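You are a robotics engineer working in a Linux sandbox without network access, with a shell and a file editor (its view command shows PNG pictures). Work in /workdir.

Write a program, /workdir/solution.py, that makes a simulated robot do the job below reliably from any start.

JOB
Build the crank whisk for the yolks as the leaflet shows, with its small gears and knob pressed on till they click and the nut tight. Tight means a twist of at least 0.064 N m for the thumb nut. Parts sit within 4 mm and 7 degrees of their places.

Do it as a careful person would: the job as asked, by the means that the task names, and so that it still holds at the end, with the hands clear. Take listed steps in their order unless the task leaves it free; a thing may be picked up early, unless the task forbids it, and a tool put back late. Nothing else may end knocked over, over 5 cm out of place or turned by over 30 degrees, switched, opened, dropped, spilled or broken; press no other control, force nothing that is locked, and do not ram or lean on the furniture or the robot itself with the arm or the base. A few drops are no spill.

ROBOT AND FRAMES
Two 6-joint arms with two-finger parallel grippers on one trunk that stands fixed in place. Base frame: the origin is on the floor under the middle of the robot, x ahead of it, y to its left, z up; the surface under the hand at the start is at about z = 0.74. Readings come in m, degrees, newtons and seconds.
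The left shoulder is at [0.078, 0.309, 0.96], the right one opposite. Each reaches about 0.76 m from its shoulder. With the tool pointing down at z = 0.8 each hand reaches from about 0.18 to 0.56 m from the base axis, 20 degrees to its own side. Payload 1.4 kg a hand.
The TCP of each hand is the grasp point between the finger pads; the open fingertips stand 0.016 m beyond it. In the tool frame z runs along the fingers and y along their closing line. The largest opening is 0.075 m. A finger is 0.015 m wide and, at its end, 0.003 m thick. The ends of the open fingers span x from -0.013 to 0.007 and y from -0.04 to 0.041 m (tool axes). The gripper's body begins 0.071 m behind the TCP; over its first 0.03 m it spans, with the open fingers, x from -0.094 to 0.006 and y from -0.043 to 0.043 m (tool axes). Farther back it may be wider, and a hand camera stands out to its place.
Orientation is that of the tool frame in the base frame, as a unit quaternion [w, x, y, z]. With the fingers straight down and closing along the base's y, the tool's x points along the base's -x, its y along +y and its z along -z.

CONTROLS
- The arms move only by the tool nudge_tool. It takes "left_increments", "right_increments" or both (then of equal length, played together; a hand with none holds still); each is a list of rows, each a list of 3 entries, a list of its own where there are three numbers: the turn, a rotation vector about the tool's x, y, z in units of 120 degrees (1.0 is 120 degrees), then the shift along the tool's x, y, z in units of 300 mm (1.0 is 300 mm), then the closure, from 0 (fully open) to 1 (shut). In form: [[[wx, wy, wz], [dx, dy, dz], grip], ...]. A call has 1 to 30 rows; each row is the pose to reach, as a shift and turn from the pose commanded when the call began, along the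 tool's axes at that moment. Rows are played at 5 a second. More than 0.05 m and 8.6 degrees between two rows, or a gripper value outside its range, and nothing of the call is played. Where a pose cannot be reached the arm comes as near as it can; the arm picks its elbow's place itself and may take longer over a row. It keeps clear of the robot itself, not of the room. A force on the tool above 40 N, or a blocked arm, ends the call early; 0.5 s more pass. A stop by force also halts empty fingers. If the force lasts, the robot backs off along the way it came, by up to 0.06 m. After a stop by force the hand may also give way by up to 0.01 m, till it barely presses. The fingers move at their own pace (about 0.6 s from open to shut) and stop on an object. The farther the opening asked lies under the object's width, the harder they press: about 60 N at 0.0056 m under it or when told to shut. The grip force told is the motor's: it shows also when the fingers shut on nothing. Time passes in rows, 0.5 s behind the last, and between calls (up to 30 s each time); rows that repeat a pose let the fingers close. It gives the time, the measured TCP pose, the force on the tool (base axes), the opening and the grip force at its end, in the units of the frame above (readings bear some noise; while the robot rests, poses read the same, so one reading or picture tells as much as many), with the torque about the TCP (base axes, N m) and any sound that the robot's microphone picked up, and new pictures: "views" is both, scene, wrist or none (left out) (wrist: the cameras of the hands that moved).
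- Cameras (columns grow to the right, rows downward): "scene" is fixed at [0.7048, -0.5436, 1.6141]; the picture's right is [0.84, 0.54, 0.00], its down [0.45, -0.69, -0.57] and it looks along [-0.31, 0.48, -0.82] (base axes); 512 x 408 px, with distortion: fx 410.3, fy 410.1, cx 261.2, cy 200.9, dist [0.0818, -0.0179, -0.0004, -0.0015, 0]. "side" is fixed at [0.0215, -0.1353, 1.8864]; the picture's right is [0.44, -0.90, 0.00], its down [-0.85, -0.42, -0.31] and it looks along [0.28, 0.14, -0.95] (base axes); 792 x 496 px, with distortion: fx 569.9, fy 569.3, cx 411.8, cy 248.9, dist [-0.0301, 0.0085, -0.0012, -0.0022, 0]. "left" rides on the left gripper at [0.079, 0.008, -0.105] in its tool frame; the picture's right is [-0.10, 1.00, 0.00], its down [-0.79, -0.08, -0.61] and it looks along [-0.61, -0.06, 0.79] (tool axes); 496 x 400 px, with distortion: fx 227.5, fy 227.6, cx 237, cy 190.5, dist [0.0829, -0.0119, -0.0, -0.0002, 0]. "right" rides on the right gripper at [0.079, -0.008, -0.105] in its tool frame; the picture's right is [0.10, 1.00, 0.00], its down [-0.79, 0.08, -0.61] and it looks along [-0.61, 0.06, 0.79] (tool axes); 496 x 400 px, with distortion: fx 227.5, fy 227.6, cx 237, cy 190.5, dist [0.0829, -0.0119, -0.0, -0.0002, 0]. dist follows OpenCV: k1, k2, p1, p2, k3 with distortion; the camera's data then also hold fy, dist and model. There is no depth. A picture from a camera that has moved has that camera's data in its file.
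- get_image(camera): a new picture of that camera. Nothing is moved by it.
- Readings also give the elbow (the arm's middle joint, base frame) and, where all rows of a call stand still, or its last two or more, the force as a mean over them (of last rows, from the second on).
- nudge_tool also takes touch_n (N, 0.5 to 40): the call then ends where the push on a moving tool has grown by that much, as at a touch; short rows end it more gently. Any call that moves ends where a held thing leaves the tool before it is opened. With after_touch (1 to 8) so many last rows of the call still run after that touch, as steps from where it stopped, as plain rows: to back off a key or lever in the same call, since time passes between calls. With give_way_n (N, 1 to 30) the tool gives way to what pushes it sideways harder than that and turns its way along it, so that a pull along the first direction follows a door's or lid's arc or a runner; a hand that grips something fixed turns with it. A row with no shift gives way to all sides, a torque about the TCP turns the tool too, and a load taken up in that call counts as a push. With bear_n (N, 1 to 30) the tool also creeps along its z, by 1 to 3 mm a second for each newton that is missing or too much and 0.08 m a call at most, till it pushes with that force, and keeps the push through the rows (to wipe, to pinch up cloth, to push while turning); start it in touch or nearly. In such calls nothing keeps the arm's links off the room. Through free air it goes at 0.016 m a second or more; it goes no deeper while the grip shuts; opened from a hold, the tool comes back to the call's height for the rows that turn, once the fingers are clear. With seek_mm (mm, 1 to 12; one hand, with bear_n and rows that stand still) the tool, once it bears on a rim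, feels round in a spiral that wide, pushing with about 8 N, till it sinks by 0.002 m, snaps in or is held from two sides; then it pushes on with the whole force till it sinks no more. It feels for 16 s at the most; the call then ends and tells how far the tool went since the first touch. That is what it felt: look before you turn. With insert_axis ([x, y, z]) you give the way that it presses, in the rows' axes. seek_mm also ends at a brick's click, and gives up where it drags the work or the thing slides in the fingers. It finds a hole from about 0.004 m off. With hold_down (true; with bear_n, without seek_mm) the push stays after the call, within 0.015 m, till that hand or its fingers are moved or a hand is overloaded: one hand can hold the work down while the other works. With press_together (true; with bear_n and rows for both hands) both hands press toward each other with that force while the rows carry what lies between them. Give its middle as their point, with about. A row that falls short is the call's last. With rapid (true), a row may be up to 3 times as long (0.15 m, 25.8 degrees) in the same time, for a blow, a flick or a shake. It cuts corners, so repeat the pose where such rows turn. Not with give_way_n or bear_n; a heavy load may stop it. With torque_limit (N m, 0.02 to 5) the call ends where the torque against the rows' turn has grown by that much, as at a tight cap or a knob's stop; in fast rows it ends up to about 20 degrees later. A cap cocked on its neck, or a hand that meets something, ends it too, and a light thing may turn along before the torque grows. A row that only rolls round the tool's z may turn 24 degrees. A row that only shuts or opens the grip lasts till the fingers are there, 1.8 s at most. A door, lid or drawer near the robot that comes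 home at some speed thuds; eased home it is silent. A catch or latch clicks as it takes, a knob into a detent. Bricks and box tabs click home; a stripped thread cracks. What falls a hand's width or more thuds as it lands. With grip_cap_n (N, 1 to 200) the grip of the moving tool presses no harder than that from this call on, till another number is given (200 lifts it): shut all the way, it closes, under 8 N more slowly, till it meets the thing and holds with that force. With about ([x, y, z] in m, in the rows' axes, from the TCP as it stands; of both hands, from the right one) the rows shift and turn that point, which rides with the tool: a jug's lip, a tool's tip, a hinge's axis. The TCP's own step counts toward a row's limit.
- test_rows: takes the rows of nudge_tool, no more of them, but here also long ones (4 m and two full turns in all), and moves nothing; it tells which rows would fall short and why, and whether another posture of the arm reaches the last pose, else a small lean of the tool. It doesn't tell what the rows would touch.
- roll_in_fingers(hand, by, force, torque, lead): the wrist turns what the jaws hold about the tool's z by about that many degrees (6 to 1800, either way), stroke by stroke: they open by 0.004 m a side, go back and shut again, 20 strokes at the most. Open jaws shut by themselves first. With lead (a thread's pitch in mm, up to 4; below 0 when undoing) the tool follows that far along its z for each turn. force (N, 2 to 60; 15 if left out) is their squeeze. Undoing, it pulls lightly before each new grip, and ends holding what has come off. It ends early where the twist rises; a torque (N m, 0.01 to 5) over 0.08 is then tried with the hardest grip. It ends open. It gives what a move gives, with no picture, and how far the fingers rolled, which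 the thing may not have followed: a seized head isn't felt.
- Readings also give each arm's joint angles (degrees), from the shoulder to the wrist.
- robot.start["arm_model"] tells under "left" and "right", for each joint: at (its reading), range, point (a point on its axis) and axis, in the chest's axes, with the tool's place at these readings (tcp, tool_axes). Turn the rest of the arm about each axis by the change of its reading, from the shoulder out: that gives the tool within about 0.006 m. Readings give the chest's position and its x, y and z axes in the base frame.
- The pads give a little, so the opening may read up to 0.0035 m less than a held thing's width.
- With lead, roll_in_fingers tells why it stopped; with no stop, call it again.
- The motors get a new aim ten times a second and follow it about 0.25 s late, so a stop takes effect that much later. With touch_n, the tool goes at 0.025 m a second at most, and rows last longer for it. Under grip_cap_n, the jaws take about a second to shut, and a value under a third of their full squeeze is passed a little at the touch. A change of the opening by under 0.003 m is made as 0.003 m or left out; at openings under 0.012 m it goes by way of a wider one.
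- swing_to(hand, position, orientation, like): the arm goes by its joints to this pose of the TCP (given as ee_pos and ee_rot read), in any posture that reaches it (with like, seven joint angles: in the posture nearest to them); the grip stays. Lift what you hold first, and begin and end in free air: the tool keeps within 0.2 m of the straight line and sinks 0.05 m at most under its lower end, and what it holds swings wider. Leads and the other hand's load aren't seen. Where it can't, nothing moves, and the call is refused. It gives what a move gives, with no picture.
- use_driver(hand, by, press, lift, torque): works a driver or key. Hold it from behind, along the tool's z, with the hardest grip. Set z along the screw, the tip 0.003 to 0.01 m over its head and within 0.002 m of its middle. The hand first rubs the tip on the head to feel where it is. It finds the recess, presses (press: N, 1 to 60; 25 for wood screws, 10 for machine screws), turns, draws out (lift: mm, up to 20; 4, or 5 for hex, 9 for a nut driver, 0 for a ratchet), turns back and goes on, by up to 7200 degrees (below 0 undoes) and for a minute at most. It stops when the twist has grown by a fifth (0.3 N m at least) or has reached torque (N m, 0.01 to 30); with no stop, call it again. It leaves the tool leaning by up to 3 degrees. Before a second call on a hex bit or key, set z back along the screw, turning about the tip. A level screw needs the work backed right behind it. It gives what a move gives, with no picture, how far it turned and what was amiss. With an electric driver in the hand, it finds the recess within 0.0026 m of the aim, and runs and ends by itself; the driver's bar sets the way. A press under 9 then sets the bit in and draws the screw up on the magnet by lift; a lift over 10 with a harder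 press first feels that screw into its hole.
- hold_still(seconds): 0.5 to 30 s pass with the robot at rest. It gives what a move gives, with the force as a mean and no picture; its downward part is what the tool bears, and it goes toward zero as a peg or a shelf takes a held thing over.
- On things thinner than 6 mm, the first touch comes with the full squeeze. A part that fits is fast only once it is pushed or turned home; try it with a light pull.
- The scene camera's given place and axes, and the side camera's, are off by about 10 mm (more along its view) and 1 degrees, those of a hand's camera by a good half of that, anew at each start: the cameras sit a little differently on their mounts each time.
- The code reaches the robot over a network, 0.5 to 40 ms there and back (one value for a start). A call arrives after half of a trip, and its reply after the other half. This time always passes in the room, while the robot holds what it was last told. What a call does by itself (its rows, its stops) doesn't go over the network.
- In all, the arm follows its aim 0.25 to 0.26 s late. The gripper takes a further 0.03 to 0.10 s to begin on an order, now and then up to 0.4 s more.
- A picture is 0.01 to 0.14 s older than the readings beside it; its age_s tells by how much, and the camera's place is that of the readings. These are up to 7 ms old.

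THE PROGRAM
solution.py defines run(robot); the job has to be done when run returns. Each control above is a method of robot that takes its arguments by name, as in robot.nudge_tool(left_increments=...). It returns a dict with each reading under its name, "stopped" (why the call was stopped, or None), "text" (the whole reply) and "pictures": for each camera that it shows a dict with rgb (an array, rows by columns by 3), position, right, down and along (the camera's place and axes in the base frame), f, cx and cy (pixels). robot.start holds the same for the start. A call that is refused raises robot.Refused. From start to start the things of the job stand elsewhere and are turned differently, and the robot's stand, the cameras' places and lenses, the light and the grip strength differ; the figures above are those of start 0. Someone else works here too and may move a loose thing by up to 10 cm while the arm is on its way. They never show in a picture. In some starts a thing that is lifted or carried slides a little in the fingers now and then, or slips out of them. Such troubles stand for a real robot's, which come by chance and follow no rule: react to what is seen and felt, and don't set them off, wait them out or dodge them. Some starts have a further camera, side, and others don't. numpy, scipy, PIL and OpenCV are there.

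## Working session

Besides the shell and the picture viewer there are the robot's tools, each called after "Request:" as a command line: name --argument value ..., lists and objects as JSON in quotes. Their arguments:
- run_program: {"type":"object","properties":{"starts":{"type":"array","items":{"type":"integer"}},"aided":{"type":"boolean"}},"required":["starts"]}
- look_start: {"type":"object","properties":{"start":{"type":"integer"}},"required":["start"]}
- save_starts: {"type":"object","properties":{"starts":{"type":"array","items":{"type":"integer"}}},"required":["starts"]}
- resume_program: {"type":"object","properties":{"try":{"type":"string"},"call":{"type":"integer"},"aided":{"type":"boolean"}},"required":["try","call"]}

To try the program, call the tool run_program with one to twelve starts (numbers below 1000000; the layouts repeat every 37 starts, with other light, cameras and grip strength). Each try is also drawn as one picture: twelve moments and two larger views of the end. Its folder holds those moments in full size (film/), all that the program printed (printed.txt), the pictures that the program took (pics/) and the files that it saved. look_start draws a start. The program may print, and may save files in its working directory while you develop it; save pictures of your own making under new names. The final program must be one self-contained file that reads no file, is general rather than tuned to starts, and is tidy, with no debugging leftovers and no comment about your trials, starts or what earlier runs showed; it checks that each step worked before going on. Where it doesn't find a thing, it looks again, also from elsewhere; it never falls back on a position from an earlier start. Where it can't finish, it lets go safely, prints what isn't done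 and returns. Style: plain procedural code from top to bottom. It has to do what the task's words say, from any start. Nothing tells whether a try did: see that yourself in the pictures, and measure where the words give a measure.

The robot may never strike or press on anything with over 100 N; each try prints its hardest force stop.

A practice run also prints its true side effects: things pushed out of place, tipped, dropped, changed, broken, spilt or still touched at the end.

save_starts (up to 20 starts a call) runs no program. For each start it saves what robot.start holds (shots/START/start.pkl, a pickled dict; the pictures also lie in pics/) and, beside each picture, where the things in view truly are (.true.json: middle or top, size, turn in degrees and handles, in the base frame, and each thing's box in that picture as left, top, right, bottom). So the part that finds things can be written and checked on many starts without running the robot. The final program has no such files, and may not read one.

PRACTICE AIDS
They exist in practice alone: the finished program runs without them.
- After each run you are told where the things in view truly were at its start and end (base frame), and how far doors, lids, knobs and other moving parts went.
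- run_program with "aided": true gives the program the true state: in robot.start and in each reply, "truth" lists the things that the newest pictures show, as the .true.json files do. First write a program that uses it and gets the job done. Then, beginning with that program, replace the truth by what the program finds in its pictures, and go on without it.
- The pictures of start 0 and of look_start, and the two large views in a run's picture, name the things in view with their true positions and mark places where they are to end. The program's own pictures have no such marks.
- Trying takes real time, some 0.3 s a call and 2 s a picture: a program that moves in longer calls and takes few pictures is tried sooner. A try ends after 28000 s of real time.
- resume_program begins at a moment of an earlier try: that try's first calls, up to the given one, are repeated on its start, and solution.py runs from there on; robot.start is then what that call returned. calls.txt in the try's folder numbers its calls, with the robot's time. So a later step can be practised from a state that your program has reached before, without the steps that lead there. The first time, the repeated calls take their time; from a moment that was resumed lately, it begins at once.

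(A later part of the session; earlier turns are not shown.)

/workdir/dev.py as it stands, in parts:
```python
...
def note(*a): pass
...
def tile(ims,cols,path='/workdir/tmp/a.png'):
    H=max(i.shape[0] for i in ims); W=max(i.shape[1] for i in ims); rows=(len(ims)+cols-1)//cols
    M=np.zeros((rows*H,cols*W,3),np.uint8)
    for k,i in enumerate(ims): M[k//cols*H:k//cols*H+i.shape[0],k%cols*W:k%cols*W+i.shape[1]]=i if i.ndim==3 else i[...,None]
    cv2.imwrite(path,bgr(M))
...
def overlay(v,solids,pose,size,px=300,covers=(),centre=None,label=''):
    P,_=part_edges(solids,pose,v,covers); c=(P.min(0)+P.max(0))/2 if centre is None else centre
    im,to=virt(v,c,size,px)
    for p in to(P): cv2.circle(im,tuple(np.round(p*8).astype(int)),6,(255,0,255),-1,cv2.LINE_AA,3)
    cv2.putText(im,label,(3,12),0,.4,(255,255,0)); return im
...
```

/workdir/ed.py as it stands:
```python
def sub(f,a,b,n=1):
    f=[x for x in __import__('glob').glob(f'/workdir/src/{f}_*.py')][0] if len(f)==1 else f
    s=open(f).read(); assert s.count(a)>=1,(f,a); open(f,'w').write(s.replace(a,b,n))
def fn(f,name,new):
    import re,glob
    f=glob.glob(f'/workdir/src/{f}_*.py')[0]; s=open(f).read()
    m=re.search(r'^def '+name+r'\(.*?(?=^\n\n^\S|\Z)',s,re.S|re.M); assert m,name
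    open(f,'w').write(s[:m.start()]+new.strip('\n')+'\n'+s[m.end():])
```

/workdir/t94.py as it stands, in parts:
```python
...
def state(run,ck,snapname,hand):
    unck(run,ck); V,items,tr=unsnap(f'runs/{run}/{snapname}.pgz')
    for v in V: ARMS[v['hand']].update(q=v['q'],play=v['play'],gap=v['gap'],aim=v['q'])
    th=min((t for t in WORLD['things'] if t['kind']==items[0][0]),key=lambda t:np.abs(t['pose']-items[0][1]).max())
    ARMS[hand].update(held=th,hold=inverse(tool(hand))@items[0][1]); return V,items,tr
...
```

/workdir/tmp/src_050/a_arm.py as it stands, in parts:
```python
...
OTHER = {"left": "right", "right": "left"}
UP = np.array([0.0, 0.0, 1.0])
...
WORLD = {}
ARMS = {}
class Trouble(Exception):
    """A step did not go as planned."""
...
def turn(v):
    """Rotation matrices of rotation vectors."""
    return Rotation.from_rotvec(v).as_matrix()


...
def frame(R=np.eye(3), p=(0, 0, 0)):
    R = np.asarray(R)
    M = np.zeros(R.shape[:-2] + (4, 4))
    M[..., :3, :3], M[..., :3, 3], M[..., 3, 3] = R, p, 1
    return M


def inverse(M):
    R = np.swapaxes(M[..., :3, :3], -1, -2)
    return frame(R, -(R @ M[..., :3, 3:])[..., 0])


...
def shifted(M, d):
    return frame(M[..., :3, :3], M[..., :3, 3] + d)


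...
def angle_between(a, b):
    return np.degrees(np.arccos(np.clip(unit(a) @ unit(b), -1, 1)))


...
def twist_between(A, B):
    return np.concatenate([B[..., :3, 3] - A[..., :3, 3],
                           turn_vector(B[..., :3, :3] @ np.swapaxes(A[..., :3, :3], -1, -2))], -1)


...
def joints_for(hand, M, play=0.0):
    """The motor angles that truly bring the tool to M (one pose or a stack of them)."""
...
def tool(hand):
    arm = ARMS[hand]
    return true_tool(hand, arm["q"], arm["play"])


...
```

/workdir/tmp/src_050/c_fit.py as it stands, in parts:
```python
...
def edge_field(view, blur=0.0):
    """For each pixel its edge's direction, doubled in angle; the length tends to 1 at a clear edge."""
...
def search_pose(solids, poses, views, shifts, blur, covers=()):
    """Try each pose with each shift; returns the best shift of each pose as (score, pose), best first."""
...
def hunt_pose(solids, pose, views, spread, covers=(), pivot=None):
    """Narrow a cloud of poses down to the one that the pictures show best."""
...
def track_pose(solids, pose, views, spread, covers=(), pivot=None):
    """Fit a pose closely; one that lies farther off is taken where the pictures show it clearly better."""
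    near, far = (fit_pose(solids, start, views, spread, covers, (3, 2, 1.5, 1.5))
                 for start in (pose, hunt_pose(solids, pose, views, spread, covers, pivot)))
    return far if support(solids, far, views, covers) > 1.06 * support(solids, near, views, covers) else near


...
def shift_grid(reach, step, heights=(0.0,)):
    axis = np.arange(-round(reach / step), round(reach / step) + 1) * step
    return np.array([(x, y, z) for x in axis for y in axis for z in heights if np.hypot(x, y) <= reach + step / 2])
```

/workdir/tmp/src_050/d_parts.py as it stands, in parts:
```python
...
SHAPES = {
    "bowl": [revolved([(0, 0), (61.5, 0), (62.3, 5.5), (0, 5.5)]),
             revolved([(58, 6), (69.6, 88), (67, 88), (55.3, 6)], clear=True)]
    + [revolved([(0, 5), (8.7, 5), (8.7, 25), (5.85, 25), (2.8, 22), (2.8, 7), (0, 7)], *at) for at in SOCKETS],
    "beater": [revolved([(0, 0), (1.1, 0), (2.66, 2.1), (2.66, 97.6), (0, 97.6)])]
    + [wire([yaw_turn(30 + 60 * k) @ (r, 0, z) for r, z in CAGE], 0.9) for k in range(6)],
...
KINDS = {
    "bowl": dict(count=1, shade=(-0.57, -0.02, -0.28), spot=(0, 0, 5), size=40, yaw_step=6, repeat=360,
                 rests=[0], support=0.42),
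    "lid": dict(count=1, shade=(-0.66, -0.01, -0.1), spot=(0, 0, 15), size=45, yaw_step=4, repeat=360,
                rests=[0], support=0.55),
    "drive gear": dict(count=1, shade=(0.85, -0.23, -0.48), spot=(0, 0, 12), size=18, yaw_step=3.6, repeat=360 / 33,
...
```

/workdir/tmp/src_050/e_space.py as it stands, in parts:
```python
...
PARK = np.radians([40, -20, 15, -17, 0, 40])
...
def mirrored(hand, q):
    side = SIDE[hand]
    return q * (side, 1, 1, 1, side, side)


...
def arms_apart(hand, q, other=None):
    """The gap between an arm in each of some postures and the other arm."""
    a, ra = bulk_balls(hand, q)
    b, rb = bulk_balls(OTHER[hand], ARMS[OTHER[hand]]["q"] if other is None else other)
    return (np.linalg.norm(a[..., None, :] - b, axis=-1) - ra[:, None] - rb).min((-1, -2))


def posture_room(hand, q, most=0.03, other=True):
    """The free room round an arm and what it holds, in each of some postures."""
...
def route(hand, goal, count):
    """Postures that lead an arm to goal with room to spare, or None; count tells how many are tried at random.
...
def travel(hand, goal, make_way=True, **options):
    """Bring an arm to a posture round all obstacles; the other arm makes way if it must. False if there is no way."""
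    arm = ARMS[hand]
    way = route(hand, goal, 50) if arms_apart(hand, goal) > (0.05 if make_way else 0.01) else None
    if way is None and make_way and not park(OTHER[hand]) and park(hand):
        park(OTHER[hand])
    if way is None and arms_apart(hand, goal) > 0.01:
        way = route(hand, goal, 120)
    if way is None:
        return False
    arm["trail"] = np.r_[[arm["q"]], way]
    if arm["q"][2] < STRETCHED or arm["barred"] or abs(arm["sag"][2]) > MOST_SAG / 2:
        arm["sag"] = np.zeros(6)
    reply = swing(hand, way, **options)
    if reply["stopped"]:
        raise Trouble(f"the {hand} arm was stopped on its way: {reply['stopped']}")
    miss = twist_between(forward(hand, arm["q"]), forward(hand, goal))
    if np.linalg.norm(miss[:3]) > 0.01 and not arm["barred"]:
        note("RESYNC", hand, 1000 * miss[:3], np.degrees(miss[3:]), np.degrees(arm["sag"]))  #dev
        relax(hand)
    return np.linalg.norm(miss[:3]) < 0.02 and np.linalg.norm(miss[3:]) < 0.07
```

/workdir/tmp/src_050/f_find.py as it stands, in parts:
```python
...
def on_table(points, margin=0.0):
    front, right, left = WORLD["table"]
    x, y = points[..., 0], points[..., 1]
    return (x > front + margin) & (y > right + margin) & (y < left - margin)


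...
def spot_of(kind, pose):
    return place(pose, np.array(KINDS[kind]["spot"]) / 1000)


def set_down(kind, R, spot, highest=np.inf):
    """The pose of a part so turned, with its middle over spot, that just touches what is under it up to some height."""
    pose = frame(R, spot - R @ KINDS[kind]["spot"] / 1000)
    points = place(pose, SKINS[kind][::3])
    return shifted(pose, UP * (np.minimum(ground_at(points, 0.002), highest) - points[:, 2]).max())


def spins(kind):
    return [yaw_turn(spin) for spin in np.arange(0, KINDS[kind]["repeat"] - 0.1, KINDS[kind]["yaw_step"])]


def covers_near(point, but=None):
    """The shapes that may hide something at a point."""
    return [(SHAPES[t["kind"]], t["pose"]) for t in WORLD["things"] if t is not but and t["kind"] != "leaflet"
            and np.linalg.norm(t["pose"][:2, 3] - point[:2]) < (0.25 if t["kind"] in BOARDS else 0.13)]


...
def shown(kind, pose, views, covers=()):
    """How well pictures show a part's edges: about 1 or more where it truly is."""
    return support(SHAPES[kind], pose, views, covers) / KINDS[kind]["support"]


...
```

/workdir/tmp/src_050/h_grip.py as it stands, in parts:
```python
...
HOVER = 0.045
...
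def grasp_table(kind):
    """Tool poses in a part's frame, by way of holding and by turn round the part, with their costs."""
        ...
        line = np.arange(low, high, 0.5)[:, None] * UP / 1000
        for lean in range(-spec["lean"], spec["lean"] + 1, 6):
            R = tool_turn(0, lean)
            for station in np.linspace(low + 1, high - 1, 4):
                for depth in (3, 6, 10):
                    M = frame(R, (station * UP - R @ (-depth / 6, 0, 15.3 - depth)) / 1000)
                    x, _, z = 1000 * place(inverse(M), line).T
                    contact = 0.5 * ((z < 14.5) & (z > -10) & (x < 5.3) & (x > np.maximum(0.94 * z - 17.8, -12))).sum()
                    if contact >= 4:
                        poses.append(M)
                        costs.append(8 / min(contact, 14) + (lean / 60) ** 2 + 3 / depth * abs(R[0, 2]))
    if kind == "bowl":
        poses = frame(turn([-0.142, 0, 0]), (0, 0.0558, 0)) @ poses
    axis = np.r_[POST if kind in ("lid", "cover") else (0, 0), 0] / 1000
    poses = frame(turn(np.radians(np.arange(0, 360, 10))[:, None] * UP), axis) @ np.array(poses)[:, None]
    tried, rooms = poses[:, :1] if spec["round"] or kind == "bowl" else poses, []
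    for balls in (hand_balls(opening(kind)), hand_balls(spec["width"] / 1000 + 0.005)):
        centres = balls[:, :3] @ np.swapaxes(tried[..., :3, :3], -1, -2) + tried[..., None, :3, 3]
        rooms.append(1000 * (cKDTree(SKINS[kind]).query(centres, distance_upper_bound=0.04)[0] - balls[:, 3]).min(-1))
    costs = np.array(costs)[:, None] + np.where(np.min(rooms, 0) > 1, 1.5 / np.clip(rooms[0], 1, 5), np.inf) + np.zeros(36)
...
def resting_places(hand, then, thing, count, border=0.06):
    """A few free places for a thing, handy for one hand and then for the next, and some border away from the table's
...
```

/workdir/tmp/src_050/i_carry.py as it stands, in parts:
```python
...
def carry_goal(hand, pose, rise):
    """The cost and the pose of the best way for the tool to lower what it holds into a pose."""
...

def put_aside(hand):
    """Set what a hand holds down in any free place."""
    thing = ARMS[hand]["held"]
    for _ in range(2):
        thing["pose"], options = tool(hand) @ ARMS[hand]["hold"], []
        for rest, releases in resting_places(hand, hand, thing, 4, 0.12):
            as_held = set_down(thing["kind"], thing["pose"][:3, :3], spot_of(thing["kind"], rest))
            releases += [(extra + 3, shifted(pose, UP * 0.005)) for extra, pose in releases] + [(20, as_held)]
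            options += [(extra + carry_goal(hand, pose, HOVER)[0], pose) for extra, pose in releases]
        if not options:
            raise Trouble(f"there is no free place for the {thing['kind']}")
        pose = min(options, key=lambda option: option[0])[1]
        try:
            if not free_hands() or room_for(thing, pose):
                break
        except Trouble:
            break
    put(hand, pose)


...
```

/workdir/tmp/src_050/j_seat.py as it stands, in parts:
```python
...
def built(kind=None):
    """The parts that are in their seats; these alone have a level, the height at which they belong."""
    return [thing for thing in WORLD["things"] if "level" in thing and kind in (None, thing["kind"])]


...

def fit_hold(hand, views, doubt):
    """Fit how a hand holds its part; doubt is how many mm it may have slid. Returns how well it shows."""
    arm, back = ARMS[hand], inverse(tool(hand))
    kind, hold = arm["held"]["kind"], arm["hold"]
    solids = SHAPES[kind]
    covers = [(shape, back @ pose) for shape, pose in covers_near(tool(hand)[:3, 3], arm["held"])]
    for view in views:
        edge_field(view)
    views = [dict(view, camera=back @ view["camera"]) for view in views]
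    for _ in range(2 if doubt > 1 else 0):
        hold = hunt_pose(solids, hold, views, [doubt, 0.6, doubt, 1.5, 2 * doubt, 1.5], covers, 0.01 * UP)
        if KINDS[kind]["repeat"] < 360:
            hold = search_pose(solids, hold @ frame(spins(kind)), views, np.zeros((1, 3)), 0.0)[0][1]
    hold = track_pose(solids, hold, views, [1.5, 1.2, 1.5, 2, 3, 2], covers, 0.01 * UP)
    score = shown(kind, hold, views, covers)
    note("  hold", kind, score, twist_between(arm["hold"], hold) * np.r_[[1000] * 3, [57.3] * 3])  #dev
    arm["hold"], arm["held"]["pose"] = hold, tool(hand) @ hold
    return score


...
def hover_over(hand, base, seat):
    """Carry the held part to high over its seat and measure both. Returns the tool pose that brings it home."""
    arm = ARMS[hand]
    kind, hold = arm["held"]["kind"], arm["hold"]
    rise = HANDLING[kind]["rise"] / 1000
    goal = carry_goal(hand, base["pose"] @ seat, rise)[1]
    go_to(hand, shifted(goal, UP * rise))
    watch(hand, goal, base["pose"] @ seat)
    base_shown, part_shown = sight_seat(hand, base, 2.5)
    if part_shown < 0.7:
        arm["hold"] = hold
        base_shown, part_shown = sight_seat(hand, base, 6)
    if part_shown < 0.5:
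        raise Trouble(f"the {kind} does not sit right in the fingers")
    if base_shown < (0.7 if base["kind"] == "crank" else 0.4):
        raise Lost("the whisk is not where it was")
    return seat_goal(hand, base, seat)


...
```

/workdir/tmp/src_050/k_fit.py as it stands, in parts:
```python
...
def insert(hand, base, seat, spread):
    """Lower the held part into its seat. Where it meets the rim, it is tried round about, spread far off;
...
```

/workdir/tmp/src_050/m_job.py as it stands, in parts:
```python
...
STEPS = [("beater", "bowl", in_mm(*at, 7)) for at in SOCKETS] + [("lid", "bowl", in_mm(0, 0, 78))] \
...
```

```bash
cd /workdir && cat > /tmp/e1.py <<'EOF'
from ed import *
sub('h','''                    if contact >= 4:
                        poses.append(M)
                        costs.append(8 / min(contact, 14) + (lean / 60) ** 2 + 3 / depth * abs(R[0, 2]))
''','''                    by_wires = kind == "beater" and 60 < station < 75
                    if contact >= 4:
                        poses.append(M)
                        costs.append(8 / min(contact, 14) + (lean / 60) ** 2 + 3 / depth * abs(R[0, 2]) + 2 * by_wires)
''')
fn('j','fit_hold','''
def swung_holds(solids, hold, views, covers):
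    """The likeliest holds if a part has swung far about the line between the pads."""
    poses = [frame(turn([0, angle, 0]), 0.01 * UP) @ shifted(hold, -0.01 * UP) for angle in np.radians(np.arange(-78, 79, 3))]
    return [pose for _, pose in search_pose(solids, poses, views, shift_grid(0.008, 0.002)[:, [0, 2, 1]], 1.0, covers)[:4]]


def fit_hold(hand, views, doubt):
    """Fit how a hand holds its part; doubt is how many mm it may have slid. Returns how well it shows."""
    arm, back = ARMS[hand], inverse(tool(hand))
    kind, fits = arm["held"]["kind"], []
    solids = SHAPES[kind]
    covers = [(shape, back @ pose) for shape, pose in covers_near(tool(hand)[:3, 3], arm["held"])]
    for view in views:
        edge_field(view)
    views = [dict(view, camera=back @ view["camera"]) for view in views]
    swung = swung_holds(solids, arm["hold"], views, covers) if doubt > 3 else []
    for hold, off in [(arm["hold"], doubt)] + [(pose, 2) for pose in swung]:
        for _ in range(2 if off > 1 else 0):
            hold = hunt_pose(solids, hold, views, [off, 0.6, off, 1.5, 2 * off, 1.5], covers, 0.01 * UP)
            if KINDS[kind]["repeat"] < 360:
                hold = search_pose(solids, hold @ frame(spins(kind)), views, np.zeros((1, 3)), 0.0)[0][1]
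        hold = track_pose(solids, hold, views, [1.5, 1.2, 1.5, 2, 3, 2], covers, 0.01 * UP)
        fits.append((shown(kind, hold, views, covers) * (0.85 if fits else 1), hold))
    score, hold = max(fits, key=lambda fit: fit[0])
    note("  hold", kind, score, twist_between(arm["hold"], hold) * np.r_[[1000] * 3, [57.3] * 3], np.array([f[0] for f in fits]))  #dev
    arm["hold"], arm["held"]["pose"] = hold, tool(hand) @ hold
    return score
''')
EOF
python3 /tmp/e1.py 2>&1 || PYTHONPATH=. python3 /tmp/e1.py; grep -n "def shown" -A8 src/f_find.py; grep -n "def spins" -A6 src/*.py
cat > t97.py <<'EOF'
from t94 import *
import dev
dev.note=print
def nominal(hand,lean,own):
    G,C=grasp_table('beater')
    for g,c in zip(G[:,0],C[:,0]):
        if round(np.degrees(np.arctan2(g[0,2],-g[2,2])))==lean and abs(c-own)<0.02: return inverse(g)
ims=[]
for run,ck,s,h in (('050_start500500',215,'s0376_seatbeater','left'),('050_start216',155,'s0322_seatbeater','right'),('050_start216',155,'s0320_seatbeater','right')):
    V,items,tr=state(run,ck,s,h); ARMS[h]['hold']=nominal(h,72,4.831); t=time.time()
    sc=fit_hold(h,V,6); print(run,sc,time.time()-t,ARMS[h]['hold'][:3,2])
    ims+=[overlay(v,SHAPES['beater'],tool(h)@ARMS[h]['hold'],0.14,400) for v in V]
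tile(ims,2)
EOF
python3 t97.py
```

```text
285:def shown(kind, pose, views, covers=()):
286-    """How well pictures show a part's edges: about 1 or more where it truly is."""
287-    return support(SHAPES[kind], pose, views, covers) / KINDS[kind]["support"]
288-
289-
290-def trust(kind, pose, views, covers):
291-    """How far the edges and the colour in pictures bear a part out: about 1 or more where it truly is.
292-    Any long straight edge bears out much of a beater, but does so as well where that is slid along its axis."""
293-    edges = shown(kind, pose, views, covers)
src/f_find.py:180:def spins(kind):
src/f_find.py-181-    return [yaw_turn(spin) for spin in np.arange(0, KINDS[kind]["repeat"] - 0.1, KINDS[kind]["yaw_step"])]
src/f_find.py-182-
src/f_find.py-183-
src/f_find.py-184-def covers_near(point, but=None):
src/f_find.py-185-    """The shapes that may hide something at a point."""
src/f_find.py-186-    return [(SHAPES[t["kind"]], t["pose"]) for t in WORLD["things"] if t is not but and t["kind"] != "leaflet"
  hold beater 1.4505276015409787 [-17.65  -1.61  36.22 -36.57 -26.05 -22.93] [1.45 1.21 1.14 1.23 1.23]
050_start500500 1.4505276015409787 1.851762294769287 [-0.7   0.   -0.71]
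  hold beater 1.3282111257359908 [-53.84   0.51  64.99   3.07 -55.17   3.28] [0.68 1.29 1.32 1.32 1.33]
050_start216 1.3282111257359908 1.8667411804199219 [-0.29 -0.   -0.96]
  hold beater 1.2807101697920968 [-53.37  -0.05  64.47   1.58 -55.1    1.99] [0.71 1.28 1.28 1.27 1.25]
050_start216 1.2807101697920968 1.8473007678985596 [-0.29 -0.   -0.96]
```

View /workdir/tmp/a.png

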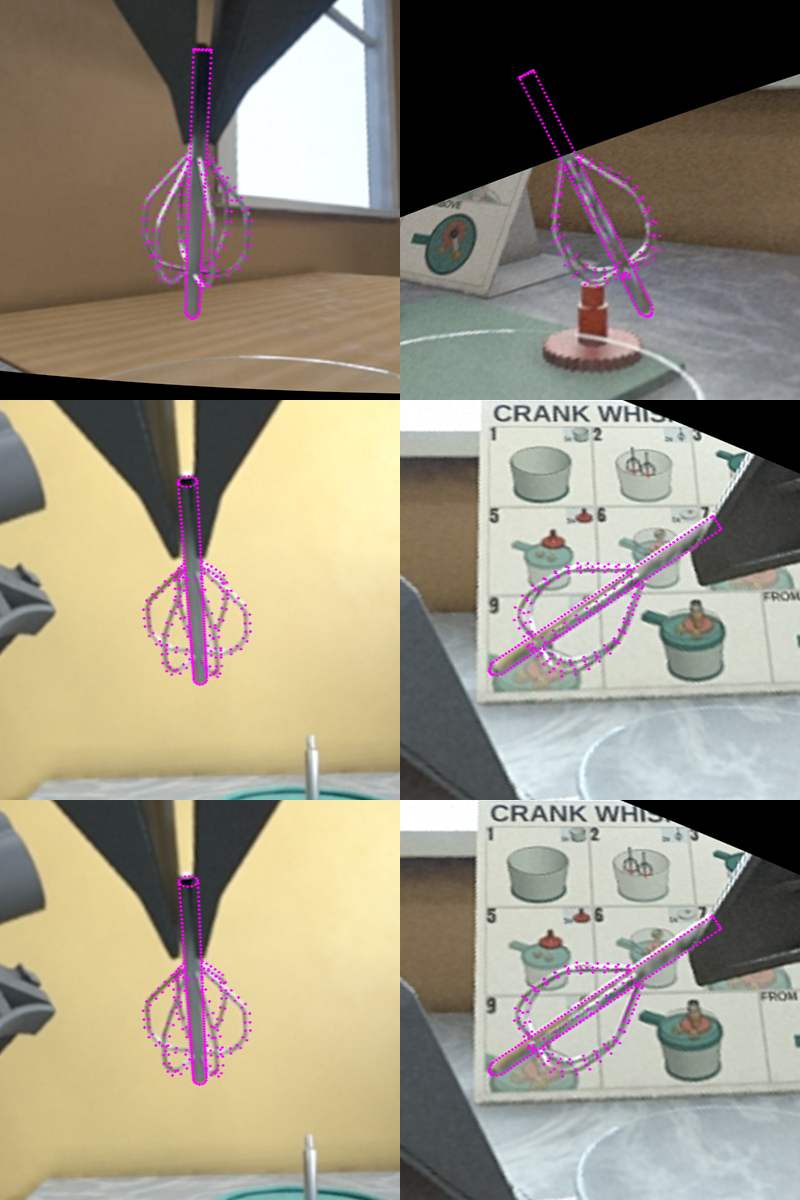

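```bash
cd /workdir && diff -r tmp/src_050 src | head -70
```

```text
diff -r tmp/src_050/h_grip.py src/h_grip.py
45a46
>                     by_wires = kind == "beater" and 60 < station < 75
48c49
<                         costs.append(8 / min(contact, 14) + (lean / 60) ** 2 + 3 / depth * abs(R[0, 2]))
---
>                         costs.append(8 / min(contact, 14) + (lean / 60) ** 2 + 3 / depth * abs(R[0, 2]) + 2 * by_wires)
diff -r tmp/src_050/j_seat.py src/j_seat.py
88a89,94
> def swung_holds(solids, hold, views, covers):
>     """The likeliest holds if a part has swung far about the line between the pads."""
>     poses = [frame(turn([0, angle, 0]), 0.01 * UP) @ shifted(hold, -0.01 * UP) for angle in np.radians(np.arange(-78, 79, 3))]
>     return [pose for _, pose in search_pose(solids, poses, views, shift_grid(0.008, 0.002)[:, [0, 2, 1]], 1.0, covers)[:4]]
> 
> 
92c98
<     kind, hold = arm["held"]["kind"], arm["hold"]
---
>     kind, fits = arm["held"]["kind"], []
98,104c104,113
<     for _ in range(2 if doubt > 1 else 0):
<         hold = hunt_pose(solids, hold, views, [doubt, 0.6, doubt, 1.5, 2 * doubt, 1.5], covers, 0.01 * UP)
<         if KINDS[kind]["repeat"] < 360:
<             hold = search_pose(solids, hold @ frame(spins(kind)), views, np.zeros((1, 3)), 0.0)[0][1]
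<     hold = track_pose(solids, hold, views, [1.5, 1.2, 1.5, 2, 3, 2], covers, 0.01 * UP)
<     score = shown(kind, hold, views, covers)
<     note("  hold", kind, score, twist_between(arm["hold"], hold) * np.r_[[1000] * 3, [57.3] * 3])  #dev
---
>     swung = swung_holds(solids, arm["hold"], views, covers) if doubt > 3 else []
>     for hold, off in [(arm["hold"], doubt)] + [(pose, 2) for pose in swung]:
>         for _ in range(2 if off > 1 else 0):
>             hold = hunt_pose(solids, hold, views, [off, 0.6, off, 1.5, 2 * off, 1.5], covers, 0.01 * UP)
>             if KINDS[kind]["repeat"] < 360:
>                 hold = search_pose(solids, hold @ frame(spins(kind)), views, np.zeros((1, 3)), 0.0)[0][1]
>         hold = track_pose(solids, hold, views, [1.5, 1.2, 1.5, 2, 3, 2], covers, 0.01 * UP)
>         fits.append((shown(kind, hold, views, covers) * (0.85 if fits else 1), hold))
>     score, hold = max(fits, key=lambda fit: fit[0])
>     note("  hold", kind, score, twist_between(arm["hold"], hold) * np.r_[[1000] * 3, [57.3] * 3], np.array([f[0] for f in fits]))  #dev
```

```bash
cd /workdir && cat > t98.py <<'EOF'
import glob,re,numpy as np
from collections import defaultdict
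d=defaultdict(list)
for f in sorted(glob.glob('runs/0[345]*_start*/log.txt')):
    if int(f[5:8])<37: continue
    fresh=False
    for l in open(f):
        if 'gripped' in l: fresh=True
        m=re.search(r'hold ([a-z ]+) (\S+) \[(.*?)\]',l)
        if m and fresh: fresh=False; d[m[1]].append(float(m[2]))
for k,v in d.items(): print(k,len(v),np.round(np.sort(v)[:8],2),np.round(np.median(v),2))
EOF
python3 t98.py; sed -n 1,60p src/f_find.py; grep -n "def set_down" -A12 src/f_find.py; grep -n "def on_table" -A12 src/*.py; grep -n "def table_cells" -A12 src/*.py
```

```text
beater 104 [0.34 1.07 1.11 1.13 1.14 1.17 1.18 1.19] 1.38
lid 48 [1.01 1.04 1.08 1.09 1.1  1.12 1.12 1.14] 1.19
small gear 94 [0.99 1.12 1.27 1.32 1.33 1.35 1.42 1.42] 1.79
drive gear 46 [1.14 1.25 1.34 1.35 1.38 1.39 1.4  1.4 ] 1.54
cover 47 [0.88 0.99 0.99 1.   1.01 1.01 1.09 1.1 ] 1.23
crank 46 [0.94 1.   1.04 1.07 1.08 1.09 1.11 1.13] 1.28
nut 47 [0.68 0.72 0.75 0.75 0.75 0.78 0.79 0.81] 0.94
knob 45 [1.2  1.2  1.23 1.23 1.24 1.25 1.28 1.3 ] 1.47


MAP_STEP = 0.002
TABLE_WIDTH = 1.22
WHOLE_AREA = (0.1, -0.75), (0.95, 0.95)


def bare_colour(view):
    """The colour of the greyish ground in a picture, as logarithms, or None if too little of it shows."""
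    grid = shift_grid(0.5, 0.01, [TABLE]) + view["camera"][:3, 3] * (1, 1, 0)
    pixels = project(view, grid[on_table(grid)])
    colour = np.log(sample(view["rgb"], pixels[sample(view["clear"], pixels) > 0.99]) + 8.0)
    tint = colour - colour.mean(-1, keepdims=True)
    bare = (np.abs(tint).max(-1) < 0.2) & (np.abs(tint[:, 1]) < 0.06) & (colour.mean(-1) > np.log(60))
    return np.median(colour[bare], 0) if bare.sum() > 150 else None


def table_colour(view):
    """The table's colour in a picture: its camera's usual one, as light as it is there."""
    if "white" not in view:
        usual, seen = ARMS[view["hand"]]["white"], bare_colour(view)
        view["white"] = usual if seen is None else usual + (seen - usual).mean()
    return view["white"]


def shades(view, pixels):
    """Redness, blueness and lightness at pixels, all against the table's."""
    c = np.log(sample(view["rgb"], pixels) + 8.0) - table_colour(view)
    return np.stack([c[..., 0] - c[..., 1], c[..., 2] - c[..., 1], c.mean(-1)], -1)


def unexplained(view):
    """1 where a picture shows neither the gripper nor a known thing, the boards' tops aside."""
    mask = cv2.erode(view["clear"], np.ones((7, 7)))
    for thing in WORLD["things"]:
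        for solid in HULLS[thing["kind"]][thing["kind"] in BOARDS:]:
            points = place(thing["pose"], surface([solid], 0.012))
            points = points[(points - view["camera"][:3, 3]) @ view["camera"][:3, 2] > 0.03]
            if len(points):
                outline = cv2.convexHull(np.clip(project(view, points), -3000, 3000).astype(np.int32))
                cv2.polylines(cv2.fillConvexPoly(mask, outline, 0), [outline], True, 0, 6)
    return mask


def table_map(views, low, high, rise=0.0):
    """Pictures blended at some height over the ground: the cells' places, their shades, and how much the
    pictures differ there in fine detail, as they do where something stands out."""
    xs, ys = (np.arange(a, b, MAP_STEP) for a, b in zip(low, high))
    grid = np.stack(np.broadcast_arrays(xs[:, None], ys[None], 0.0), -1)
    grid[..., 2] = level_at(grid) + rise
    total, weights = np.zeros(grid.shape[:2] + (5,)), np.full(grid.shape[:2], 1e-6)
    for view in views:
        d = grid - view["camera"][:3, 3]
        length = np.linalg.norm(d, axis=-1)
        near = (length < 0.55) & (d @ view["camera"][:3, 2] > 0.5 * length)
        if near.any():
            pixels = project(view, grid[near])
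            weight = (sample(unexplained(view), pixels) > 0.99) * (d[near][:, 2] / length[near] ** 3) ** 2
            grey = np.log(view["rgb"].mean(-1).astype(np.float32) + 20)
            fine = np.clip(sample(cv2.GaussianBlur(grey, (0, 0), 0.7) - cv2.GaussianBlur(grey, (0, 0), 2), pixels) / 0.06, -1, 1)
173:def set_down(kind, R, spot, highest=np.inf):
174-    """The pose of a part so turned, with its middle over spot, that just touches what is under it up to some height."""
175-    pose = frame(R, spot - R @ KINDS[kind]["spot"] / 1000)
176-    points = place(pose, SKINS[kind][::3])
177-    return shifted(pose, UP * (np.minimum(ground_at(points, 0.002), highest) - points[:, 2]).max())
178-
179-
180-def spins(kind):
181-    return [yaw_turn(spin) for spin in np.arange(0, KINDS[kind]["repeat"] - 0.1, KINDS[kind]["yaw_step"])]
182-
183-
184-def covers_near(point, but=None):
185-    """The shapes that may hide something at a point."""
src/f_find.py:71:def on_table(points, margin=0.0):
src/f_find.py-72-    front, right, left = WORLD["table"]
src/f_find.py-73-    x, y = points[..., 0], points[..., 1]
src/f_find.py-74-    return (x > front + margin) & (y > right + margin) & (y < left - margin)
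src/f_find.py-75-
src/f_find.py-76-
src/f_find.py-77-def find_table(chart):
src/f_find.py-78-    """The table's front edge and its two sides; the wall stands at the left one."""
src/f_find.py-79-    x, y = chart["grid"][:, 0, 0], chart["grid"][0, :, 1]
src/f_find.py-80-    grey = (np.abs(chart["shades"][..., :2]).max(-1) < 0.09) & (chart["shades"][..., 2] > -0.4) & chart["seen"]
src/f_find.py-81-    front = x[np.argmax(gaussian_filter1d(grey[:, (y > -0.3) & (y < 0.5)].mean(1), 1) > 0.45)]
src/f_find.py-82-    band = (x > front + 0.02) & (x < front + 0.35)
src/f_find.py-83-    share = (grey[band].sum(0) + 1) / (chart["seen"][band].sum(0) + 4)
src/g_look.py:123:def table_cells(step):
src/g_look.py-124-    """Places on the table within reach and in front of the leaflet."""
src/g_look.py-125-    cells = shift_grid(1.2, step, [TABLE])
src/g_look.py-126-    reach = np.min([np.linalg.norm((cells - shoulder(hand))[:, :2], axis=1) for hand in SIDE], 0)
src/g_look.py-127-    keep = on_table(cells, 0.005) & (reach < 0.73)
src/g_look.py-128-    for thing in WORLD["things"]:
src/g_look.py-129-        if thing["kind"] == "leaflet":
src/g_look.py-130-            own = place(inverse(thing["pose"]), cells)
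src/g_look.py-131-            keep &= (own[:, 2] > 0) | (np.abs(own[:, 0]) > 0.21)
src/g_look.py-132-    return cells[keep]
src/g_look.py-133-
src/g_look.py-134-
src/g_look.py-135-def sweep(cells):
```

```bash
cd /workdir && cat src/g_look.py
```

```text
# Postures of the left arm, high over the table, that tell the errors of its joints apart.
SURVEY = np.radians([[49, 12, 14, -31, -39, 71], [40, 28, -13, -20, -27, 62], [32, 25, -16, -26, -1, 50],
                     [30, 23, 10, -18, 27, -53], [19, 48, -28, -23, 34, -72], [23, 38, -34, -18, 6, -79],
                     [-9, -30, 39, -30, -11, -89], [-48, 39, -22, -31, 35, -60], [-35, 44, -38, -14, -1, -66],
                     [-30, 38, -16, -19, 31, -76], [-25, 41, -20, -16, 30, -65], [-6, 32, -27, -26, 0, 11],
                     [-17, 17, 10, -21, -31, 74], [-48, 14, 6, -18, 7, 89]])


def view_postures(hand, points, near, far):
    """Random postures in which a hand's camera sees one of the points past its fingers, and the camera's poses."""
    random, count = WORLD["random"], len(points)
    wrist = np.radians(random.uniform((-15, -85, -65, -105), (15, 35, 65, 105), (count, 4)))
    wrist[:, 0] += np.radians(heading((points - shoulder(hand)).T))
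    R = Rotation.from_euler("ZYX", wrist[:, :3]).as_matrix() @ turn(wrist[:, 3:] * UP) @ DOWN
    sight = unit(random.uniform((-0.65, -0.4, 1), (-0.17, 0.4, 1), (count, 3))) * random.uniform(near, far, (count, 1))
    q = rough_joints(hand, frame(R, points - np.einsum("nij,nj->ni", R, sight + camera_mount(hand)[:3, 3])))
    q = q[joint_margin(q) > 5]
    return q, true_tool(hand, q) @ camera_mount(hand, ARMS[hand]["errors"])


def in_picture(hand, cameras, points, gap):
    """For each pose of a hand's camera, which points lie in its picture clear of the fingers and the robot's stand."""
    view, eyes = ARMS[hand]["view"], cameras[:, None, :3, 3]
    own = (points - eyes) @ cameras[:, :3, :3]
    over = (eyes[..., 0] > 0.175) | (np.cross((0.175, 0, 0.86) - eyes, points - eyes)[..., 1] < 0)
    return over * sample(clear_area(dict(view, gap=gap), 8), project(dict(lens=view["lens"], camera=np.eye(4)), own))


def placed_balls(hand, q):
    """Centres and radii of the balls that fill an arm in a posture."""
    balls = hand_balls(ARMS[hand]["gap"])
    centres, radii = arm_balls(hand, q)
    return np.r_[place(true_tool(hand, q), balls[:, :3]), centres], np.r_[balls[:, 3], radii]


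def look_past(hand, farthest=1.0):
    """A picture in which what the other arm hides, up to some distance, is left out."""
    view = look(hand)
    centres, radii = placed_balls(OTHER[hand], ARMS[OTHER[hand]]["q"])
    depths = (centres - view["camera"][:3, 3]) @ view["camera"][:3, 2]
    near = (depths > 0.03) & (np.linalg.norm(centres - view["camera"][:3, 3], axis=1) < farthest)
    sizes = 1.5 + 1.2 * view["lens"]["f"] * radii[near] / depths[near]
    for spot, size in zip(np.round(8 * project(view, centres[near])), np.round(8 * sizes)):
        cv2.circle(view["clear"], (int(spot[0]), int(spot[1])), int(size), 0, -1, shift=3)
    return view


def open_sight(eyes, points, centres, radii):
    """The share of some points that balls do not hide, for each of some eyes."""
    sight = points - eyes[:, None]
    lengths = np.linalg.norm(sight, axis=-1, keepdims=True)
    along = (sight / lengths) @ np.swapaxes(centres - eyes[:, None], 1, 2)
    aside = ((centres - eyes[:, None]) ** 2).sum(-1)[:, None] - along ** 2
    return 1 - ((aside < (1.2 * radii) ** 2) & (along > 0) & (along < lengths)).any(-1).mean(-1)


def viewpoints(hands, points, distance, slope, unlike, subject, beside):
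    """The best few hands and postures for seeing some points from about some distance."""
    middle, options = (points.min(0) + points.max(0)) / 2, []
    others = obstacles(subject).data
    others = others[(np.linalg.norm(others - middle, axis=1) < distance) & (others[:, 2] > points[:, 2].min() + 0.01)]
    others = others[::max(1, len(others) // 300)]
    for hand in hands:
        q, cameras = view_postures(hand, np.tile(middle, (2500, 1)), distance, 1.7 * distance)
        sight = middle - cameras[:, :3, 3]
        length = np.linalg.norm(sight, axis=1)
        merit = distance / length / (1 + ((np.degrees(np.arcsin(-sight[:, 2] / length)) - slope) / 25) ** 2)
        merit *= in_picture(hand, cameras, points, ARMS[hand]["gap"]).mean(1) ** 3
        merit /= 1 + 0.4 * np.linalg.norm((q - ARMS[hand]["q"]) * JOINT_REACH, axis=1)
        if unlike is not None:
            merit *= 0.15 + np.cross(unit(sight * (1, 1, 0)), unit((middle - unlike[:3, 3]) * (1, 1, 0)))[:, 2] ** 2
        for other in beside:
            merit *= np.interp(arms_apart(hand, q, other), (0.015, 0.016, 0.06), (0, 0.7, 1))
        best = np.argsort(-merit)[:min(250, np.count_nonzero(merit))]
        best = best[posture_room(hand, q[best], other=False) > 0.015][:60]
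        centres, radii = placed_balls(OTHER[hand], beside[0]) if len(beside) else (np.zeros((0, 3)), np.zeros(0))
        shares = open_sight(cameras[best, :3, 3], points, np.r_[centres, others], np.r_[radii, np.full(len(others), 0.002)])
        options += [(-merit[k] * (0.05 + share) ** 1.5, hand, k, q[k]) for k, share in zip(best, shares)]
    return [(hand, q) for _, hand, _, q in sorted(options)[:6]]


def peer(hands, points, distance, slope, unlike=None, subject=None, beside=()):
    """Bring the best placed free camera to see some points, and return its hand.

    slope is the wanted angle of the view under the level; unlike is a camera whose view this one
    should cross; beside are postures of the other arm to keep clear of.
    """
    for scale in (1, 1.3, 1.7):
        for hand, q in viewpoints(hands, points, scale * distance, slope, unlike, subject, beside):
            if travel(hand, q, make_way=not len(beside), rest=2):
                return hand
        note("  no view", scale, hands)  #dev
    raise Trouble("no camera can get a view")


def skin_points(kind, pose, count=40):
    return place(pose, SKINS[kind][np.linspace(0, len(SKINS[kind]) - 1, count).astype(int)])


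def in_sight(thing, view):
    """The share of a thing that no other known thing hides in a picture."""
    others = obstacles(thing).data
    return open_sight(view["camera"][None, :3, 3], skin_points(thing["kind"], thing["pose"]), others, 0.0015)[0]


def free_hands():
    return [hand for hand in SIDE if ARMS[hand]["held"] is None]


def close_views(thing, slope=50):
    """Two close pictures of a thing from different sides."""
    points, views = skin_points(thing["kind"], thing["pose"]), []
    distance = 0.15 + 0.45 * np.ptp(SKINS[thing["kind"]], axis=0).max()
    beside = [arm["q"] for arm in ARMS.values() if arm["held"] is not None]
    for _ in range(2):
        hand = peer(free_hands(), points, distance, slope, views[0]["camera"] if views else None, thing, beside)
        views.append(look_past(hand))
    return views


def table_cells(step):
    """Places on the table within reach and in front of the leaflet."""
    cells = shift_grid(1.2, step, [TABLE])
    reach = np.min([np.linalg.norm((cells - shoulder(hand))[:, :2], axis=1) for hand in SIDE], 0)
    keep = on_table(cells, 0.005) & (reach < 0.73)
    for thing in WORLD["things"]:
        if thing["kind"] == "leaflet":
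            own = place(inverse(thing["pose"]), cells)
            keep &= (own[:, 2] > 0) | (np.abs(own[:, 0]) > 0.21)
    return cells[keep]


def sweep(cells):
    """Pictures from above all parts that show each of some places twice."""
    WORLD["floor"] = TABLE + 0.09
    options, qualities, chosen, views = [], [], {hand: [] for hand in SIDE}, []
    for hand in free_hands():
        q, cameras = view_postures(hand, cells[WORLD["random"].integers(len(cells), size=3000)], 0.21, 0.3)
        low = np.flatnonzero(true_tool(hand, q)[:, 2, 3] > TABLE + 0.12)[:500]
        low = low[posture_room(hand, q[low], other=False) > 0.02]
        sight = cells - cameras[low, None, :3, 3]
        length = np.linalg.norm(sight, axis=-1)
        clear = in_picture(hand, cameras[low], cells + 0.01 * UP, 0.075)
        qualities += list(clear * np.minimum(0.28 / length, 1) ** 4 * (sight[..., 2] < -0.5 * length))
        options += [(hand, posture) for posture in q[low]]
    need = np.full(len(cells), 2.0)
    for _ in range(20 if options else 0):
        gains = (np.minimum(qualities, need) * need).sum(1)
        if gains.max() < min(8, 0.15 * len(cells)):
            break
        hand, q = options[gains.argmax()]
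        chosen[hand].append(q)
        need = np.maximum(need - qualities[gains.argmax()], 0)
        qualities[gains.argmax()] *= 0
    try:
        for hand, postures in chosen.items():
            while postures:
                nearest = np.linalg.norm((postures - ARMS[hand]["q"]) * JOINT_REACH, axis=1).argmin()
                if travel(hand, postures.pop(nearest), grip=0.0, rest=2):
                    views.append(look_past(hand))
    finally:
        WORLD["floor"] = TABLE
    return views


def survey():
    """Calibrate both arms on the table's grain, then find the table, the furniture and the parts."""
    views = []
    for hand in ("right", "left"):
        ARMS[hand]["errors"] = ERROR_MEAN.copy()
        swing(OTHER[hand], mirrored(OTHER[hand], PARK))
        for k, q in enumerate(SURVEY):
            swing(hand, mirrored(hand, q), grip=float(k % 2), rest=2)
            views.append(look(hand))
    swing("left", PARK, grip=0.0)
    calibrate(views)
    for hand in SIDE:
        fit_mount(hand, views)
    if calibrate(views) > 1.5:
        raise Trouble("the cameras could not be calibrated")
    for view in views:
        mount = camera_mount(view["hand"], ARMS[view["hand"]]["errors"])
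        ARMS[view["hand"]]["view"] = dict(lens=view["lens"], rgb=view["rgb"], tool=np.eye(4), camera=mount)
    find_room(views)
    cells = table_cells(0.03)
    views += sweep(cells)
    misfit = calibrate(views)
    find_room(views)
    keep_survey(views, misfit)  #dev
    find_parts(views, cells.min(0)[:2] - 0.03, cells.max(0)[:2] + 0.03, 0.6, 3)
    for kind in missing_kinds()[:1]:
        seek(kind)
```

```bash
cd /workdir && cat > /tmp/e2.py <<'EOF'
import sys; sys.path.insert(0,'/workdir')
from ed import *
fn('i','put_aside','''
def put_aside(hand):
    """Set what a hand holds down in any free place: at rest if it can be, else so that it has little way to tip over."""
    thing, options = ARMS[hand]["held"], []
    kind, thing["pose"] = thing["kind"], tool(hand) @ ARMS[hand]["hold"]
    for rest, releases in resting_places(hand, hand, thing, 4, 0.12):
        spot = spot_of(kind, rest)
        releases += [(extra + 3, shifted(pose, UP * 0.005)) for extra, pose in releases]
        releases += [(tilt / 3, set_down(kind, rest[:3, :3] @ turn([0, -np.radians(tilt), 0]), spot)) for tilt in (15, 30, 45, 60)]
        releases.append((25, set_down(kind, thing["pose"][:3, :3], spot)))
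        risk = 0 if on_table(spot, 0.12) else 8
        options += [(extra + risk + carry_goal(hand, pose, HOVER)[0], pose) for extra, pose in releases]
    if not options:
        raise Trouble(f"there is no free place for the {kind}")
    note("aside", sorted(round(o[0], 1) for o in options)[:3])  #dev
    put(hand, min(options, key=lambda option: option[0])[1])
''')
sub('j','    if part_shown < 0.7:\n','    if part_shown < (0.95 if kind == "beater" else 0.7):\n')
sub('e','arm["trail"] = np.r_[[arm["q"]], way]','arm["trail"] = np.r_[arm["trail"][-8:], [arm["q"]], way]')
EOF
python3 /tmp/e2.py; grep -n '"trail"\|trail=' src/[a-y]_*.py
cat > t99.py <<'EOF'
from t97 import *
import dev
for run,ck,s,h in (('050_start500500',215,'s0376_seatbeater','left'),('050_start216',155,'s0322_seatbeater','right')):
    V,items,tr=state(run,ck,s,h); ARMS[h]['hold']=nominal(h,72,4.831); fit_hold(h,V,6); t=time.time()
    bowl=built('bowl')[0]
    for st in STEPS[:2]: print('seat cost',carry_goal(h,bowl['pose']@st[2],0.092)[0])
    def put(hand,p):
        c,g=carry_goal(h,p,HOVER); q=joints_for(h,shifted(g,UP*HOVER)); print(round(c,1),spot_of('beater',p),angle_between(p[:3,2],UP),np.degrees(q),posture_room(h,q[None]),arms_apart(h,q),route(h,q,120) is not None, route(OTHER[h],mirrored(OTHER[h],PARK),50) is not None, WORLD['table'])
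    dev.put=put; dev.put_aside(h); print(time.time()-t)
EOF
python3 t99.py | tail -14
```

```text
src/a_arm.py:248:        ARMS[hand].update(q=q, aim=q.copy(), play=np.zeros(6), sag=np.zeros(6), grip=0.0, held=None, barred=False, trail=[q])
src/e_space.py:149:    nodes = np.clip(np.r_[raised, scattered, ARMS[hand]["trail"], [mirrored(hand, PARK)]], JOINT_LOW + 0.05, JOINT_HIGH - 0.05)
src/e_space.py:190:    arm["trail"] = np.r_[arm["trail"][-8:], [arm["q"]], way]
  hold beater 1.2807101697920968 [-53.37  -0.05  64.47   1.58 -55.1    1.99] [0.71 1.28 1.28 1.27 1.25]
050_start216 1.2807101697920968 2.258662462234497 [-0.29 -0.   -0.96]
  hold beater 1.4505276015409787 [-17.65  -1.61  36.22 -36.57 -26.05 -22.93] [1.45 1.21 1.14 1.23 1.23]
seat cost 107.57286874991165
seat cost 107.57286692199936
aside [np.float64(10.5), np.float64(10.6), np.float64(10.7)]
0.5 [0.46 0.18 0.76] 75.0 [-38.35  44.05  -0.91 -40.16  30.01 -72.33] [0.03] 0.39259270616063835 True True (np.float64(0.2540000000000001), np.float64(-0.4359999999999997), np.float64(0.7840000000000003))
1.0233776569366455
  hold beater 1.3282111257359908 [-53.84   0.51  64.99   3.07 -55.17   3.28] [0.68 1.29 1.32 1.32 1.33]
seat cost 106.92357137048661
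seat cost 106.92357137048661
aside [np.float64(16.1), np.float64(16.2), np.float64(17.7)]
1.1 [ 0.51 -0.2   0.77] 59.99999999999999 [ 35.34  30.86  24.72 -75.37 -40.62 100.96] [0.03] 0.24901025995856754 True True (np.float64(0.30200000000000016), np.float64(-0.48799999999999977), np.float64(0.7320000000000002))
1.198371171951294
```

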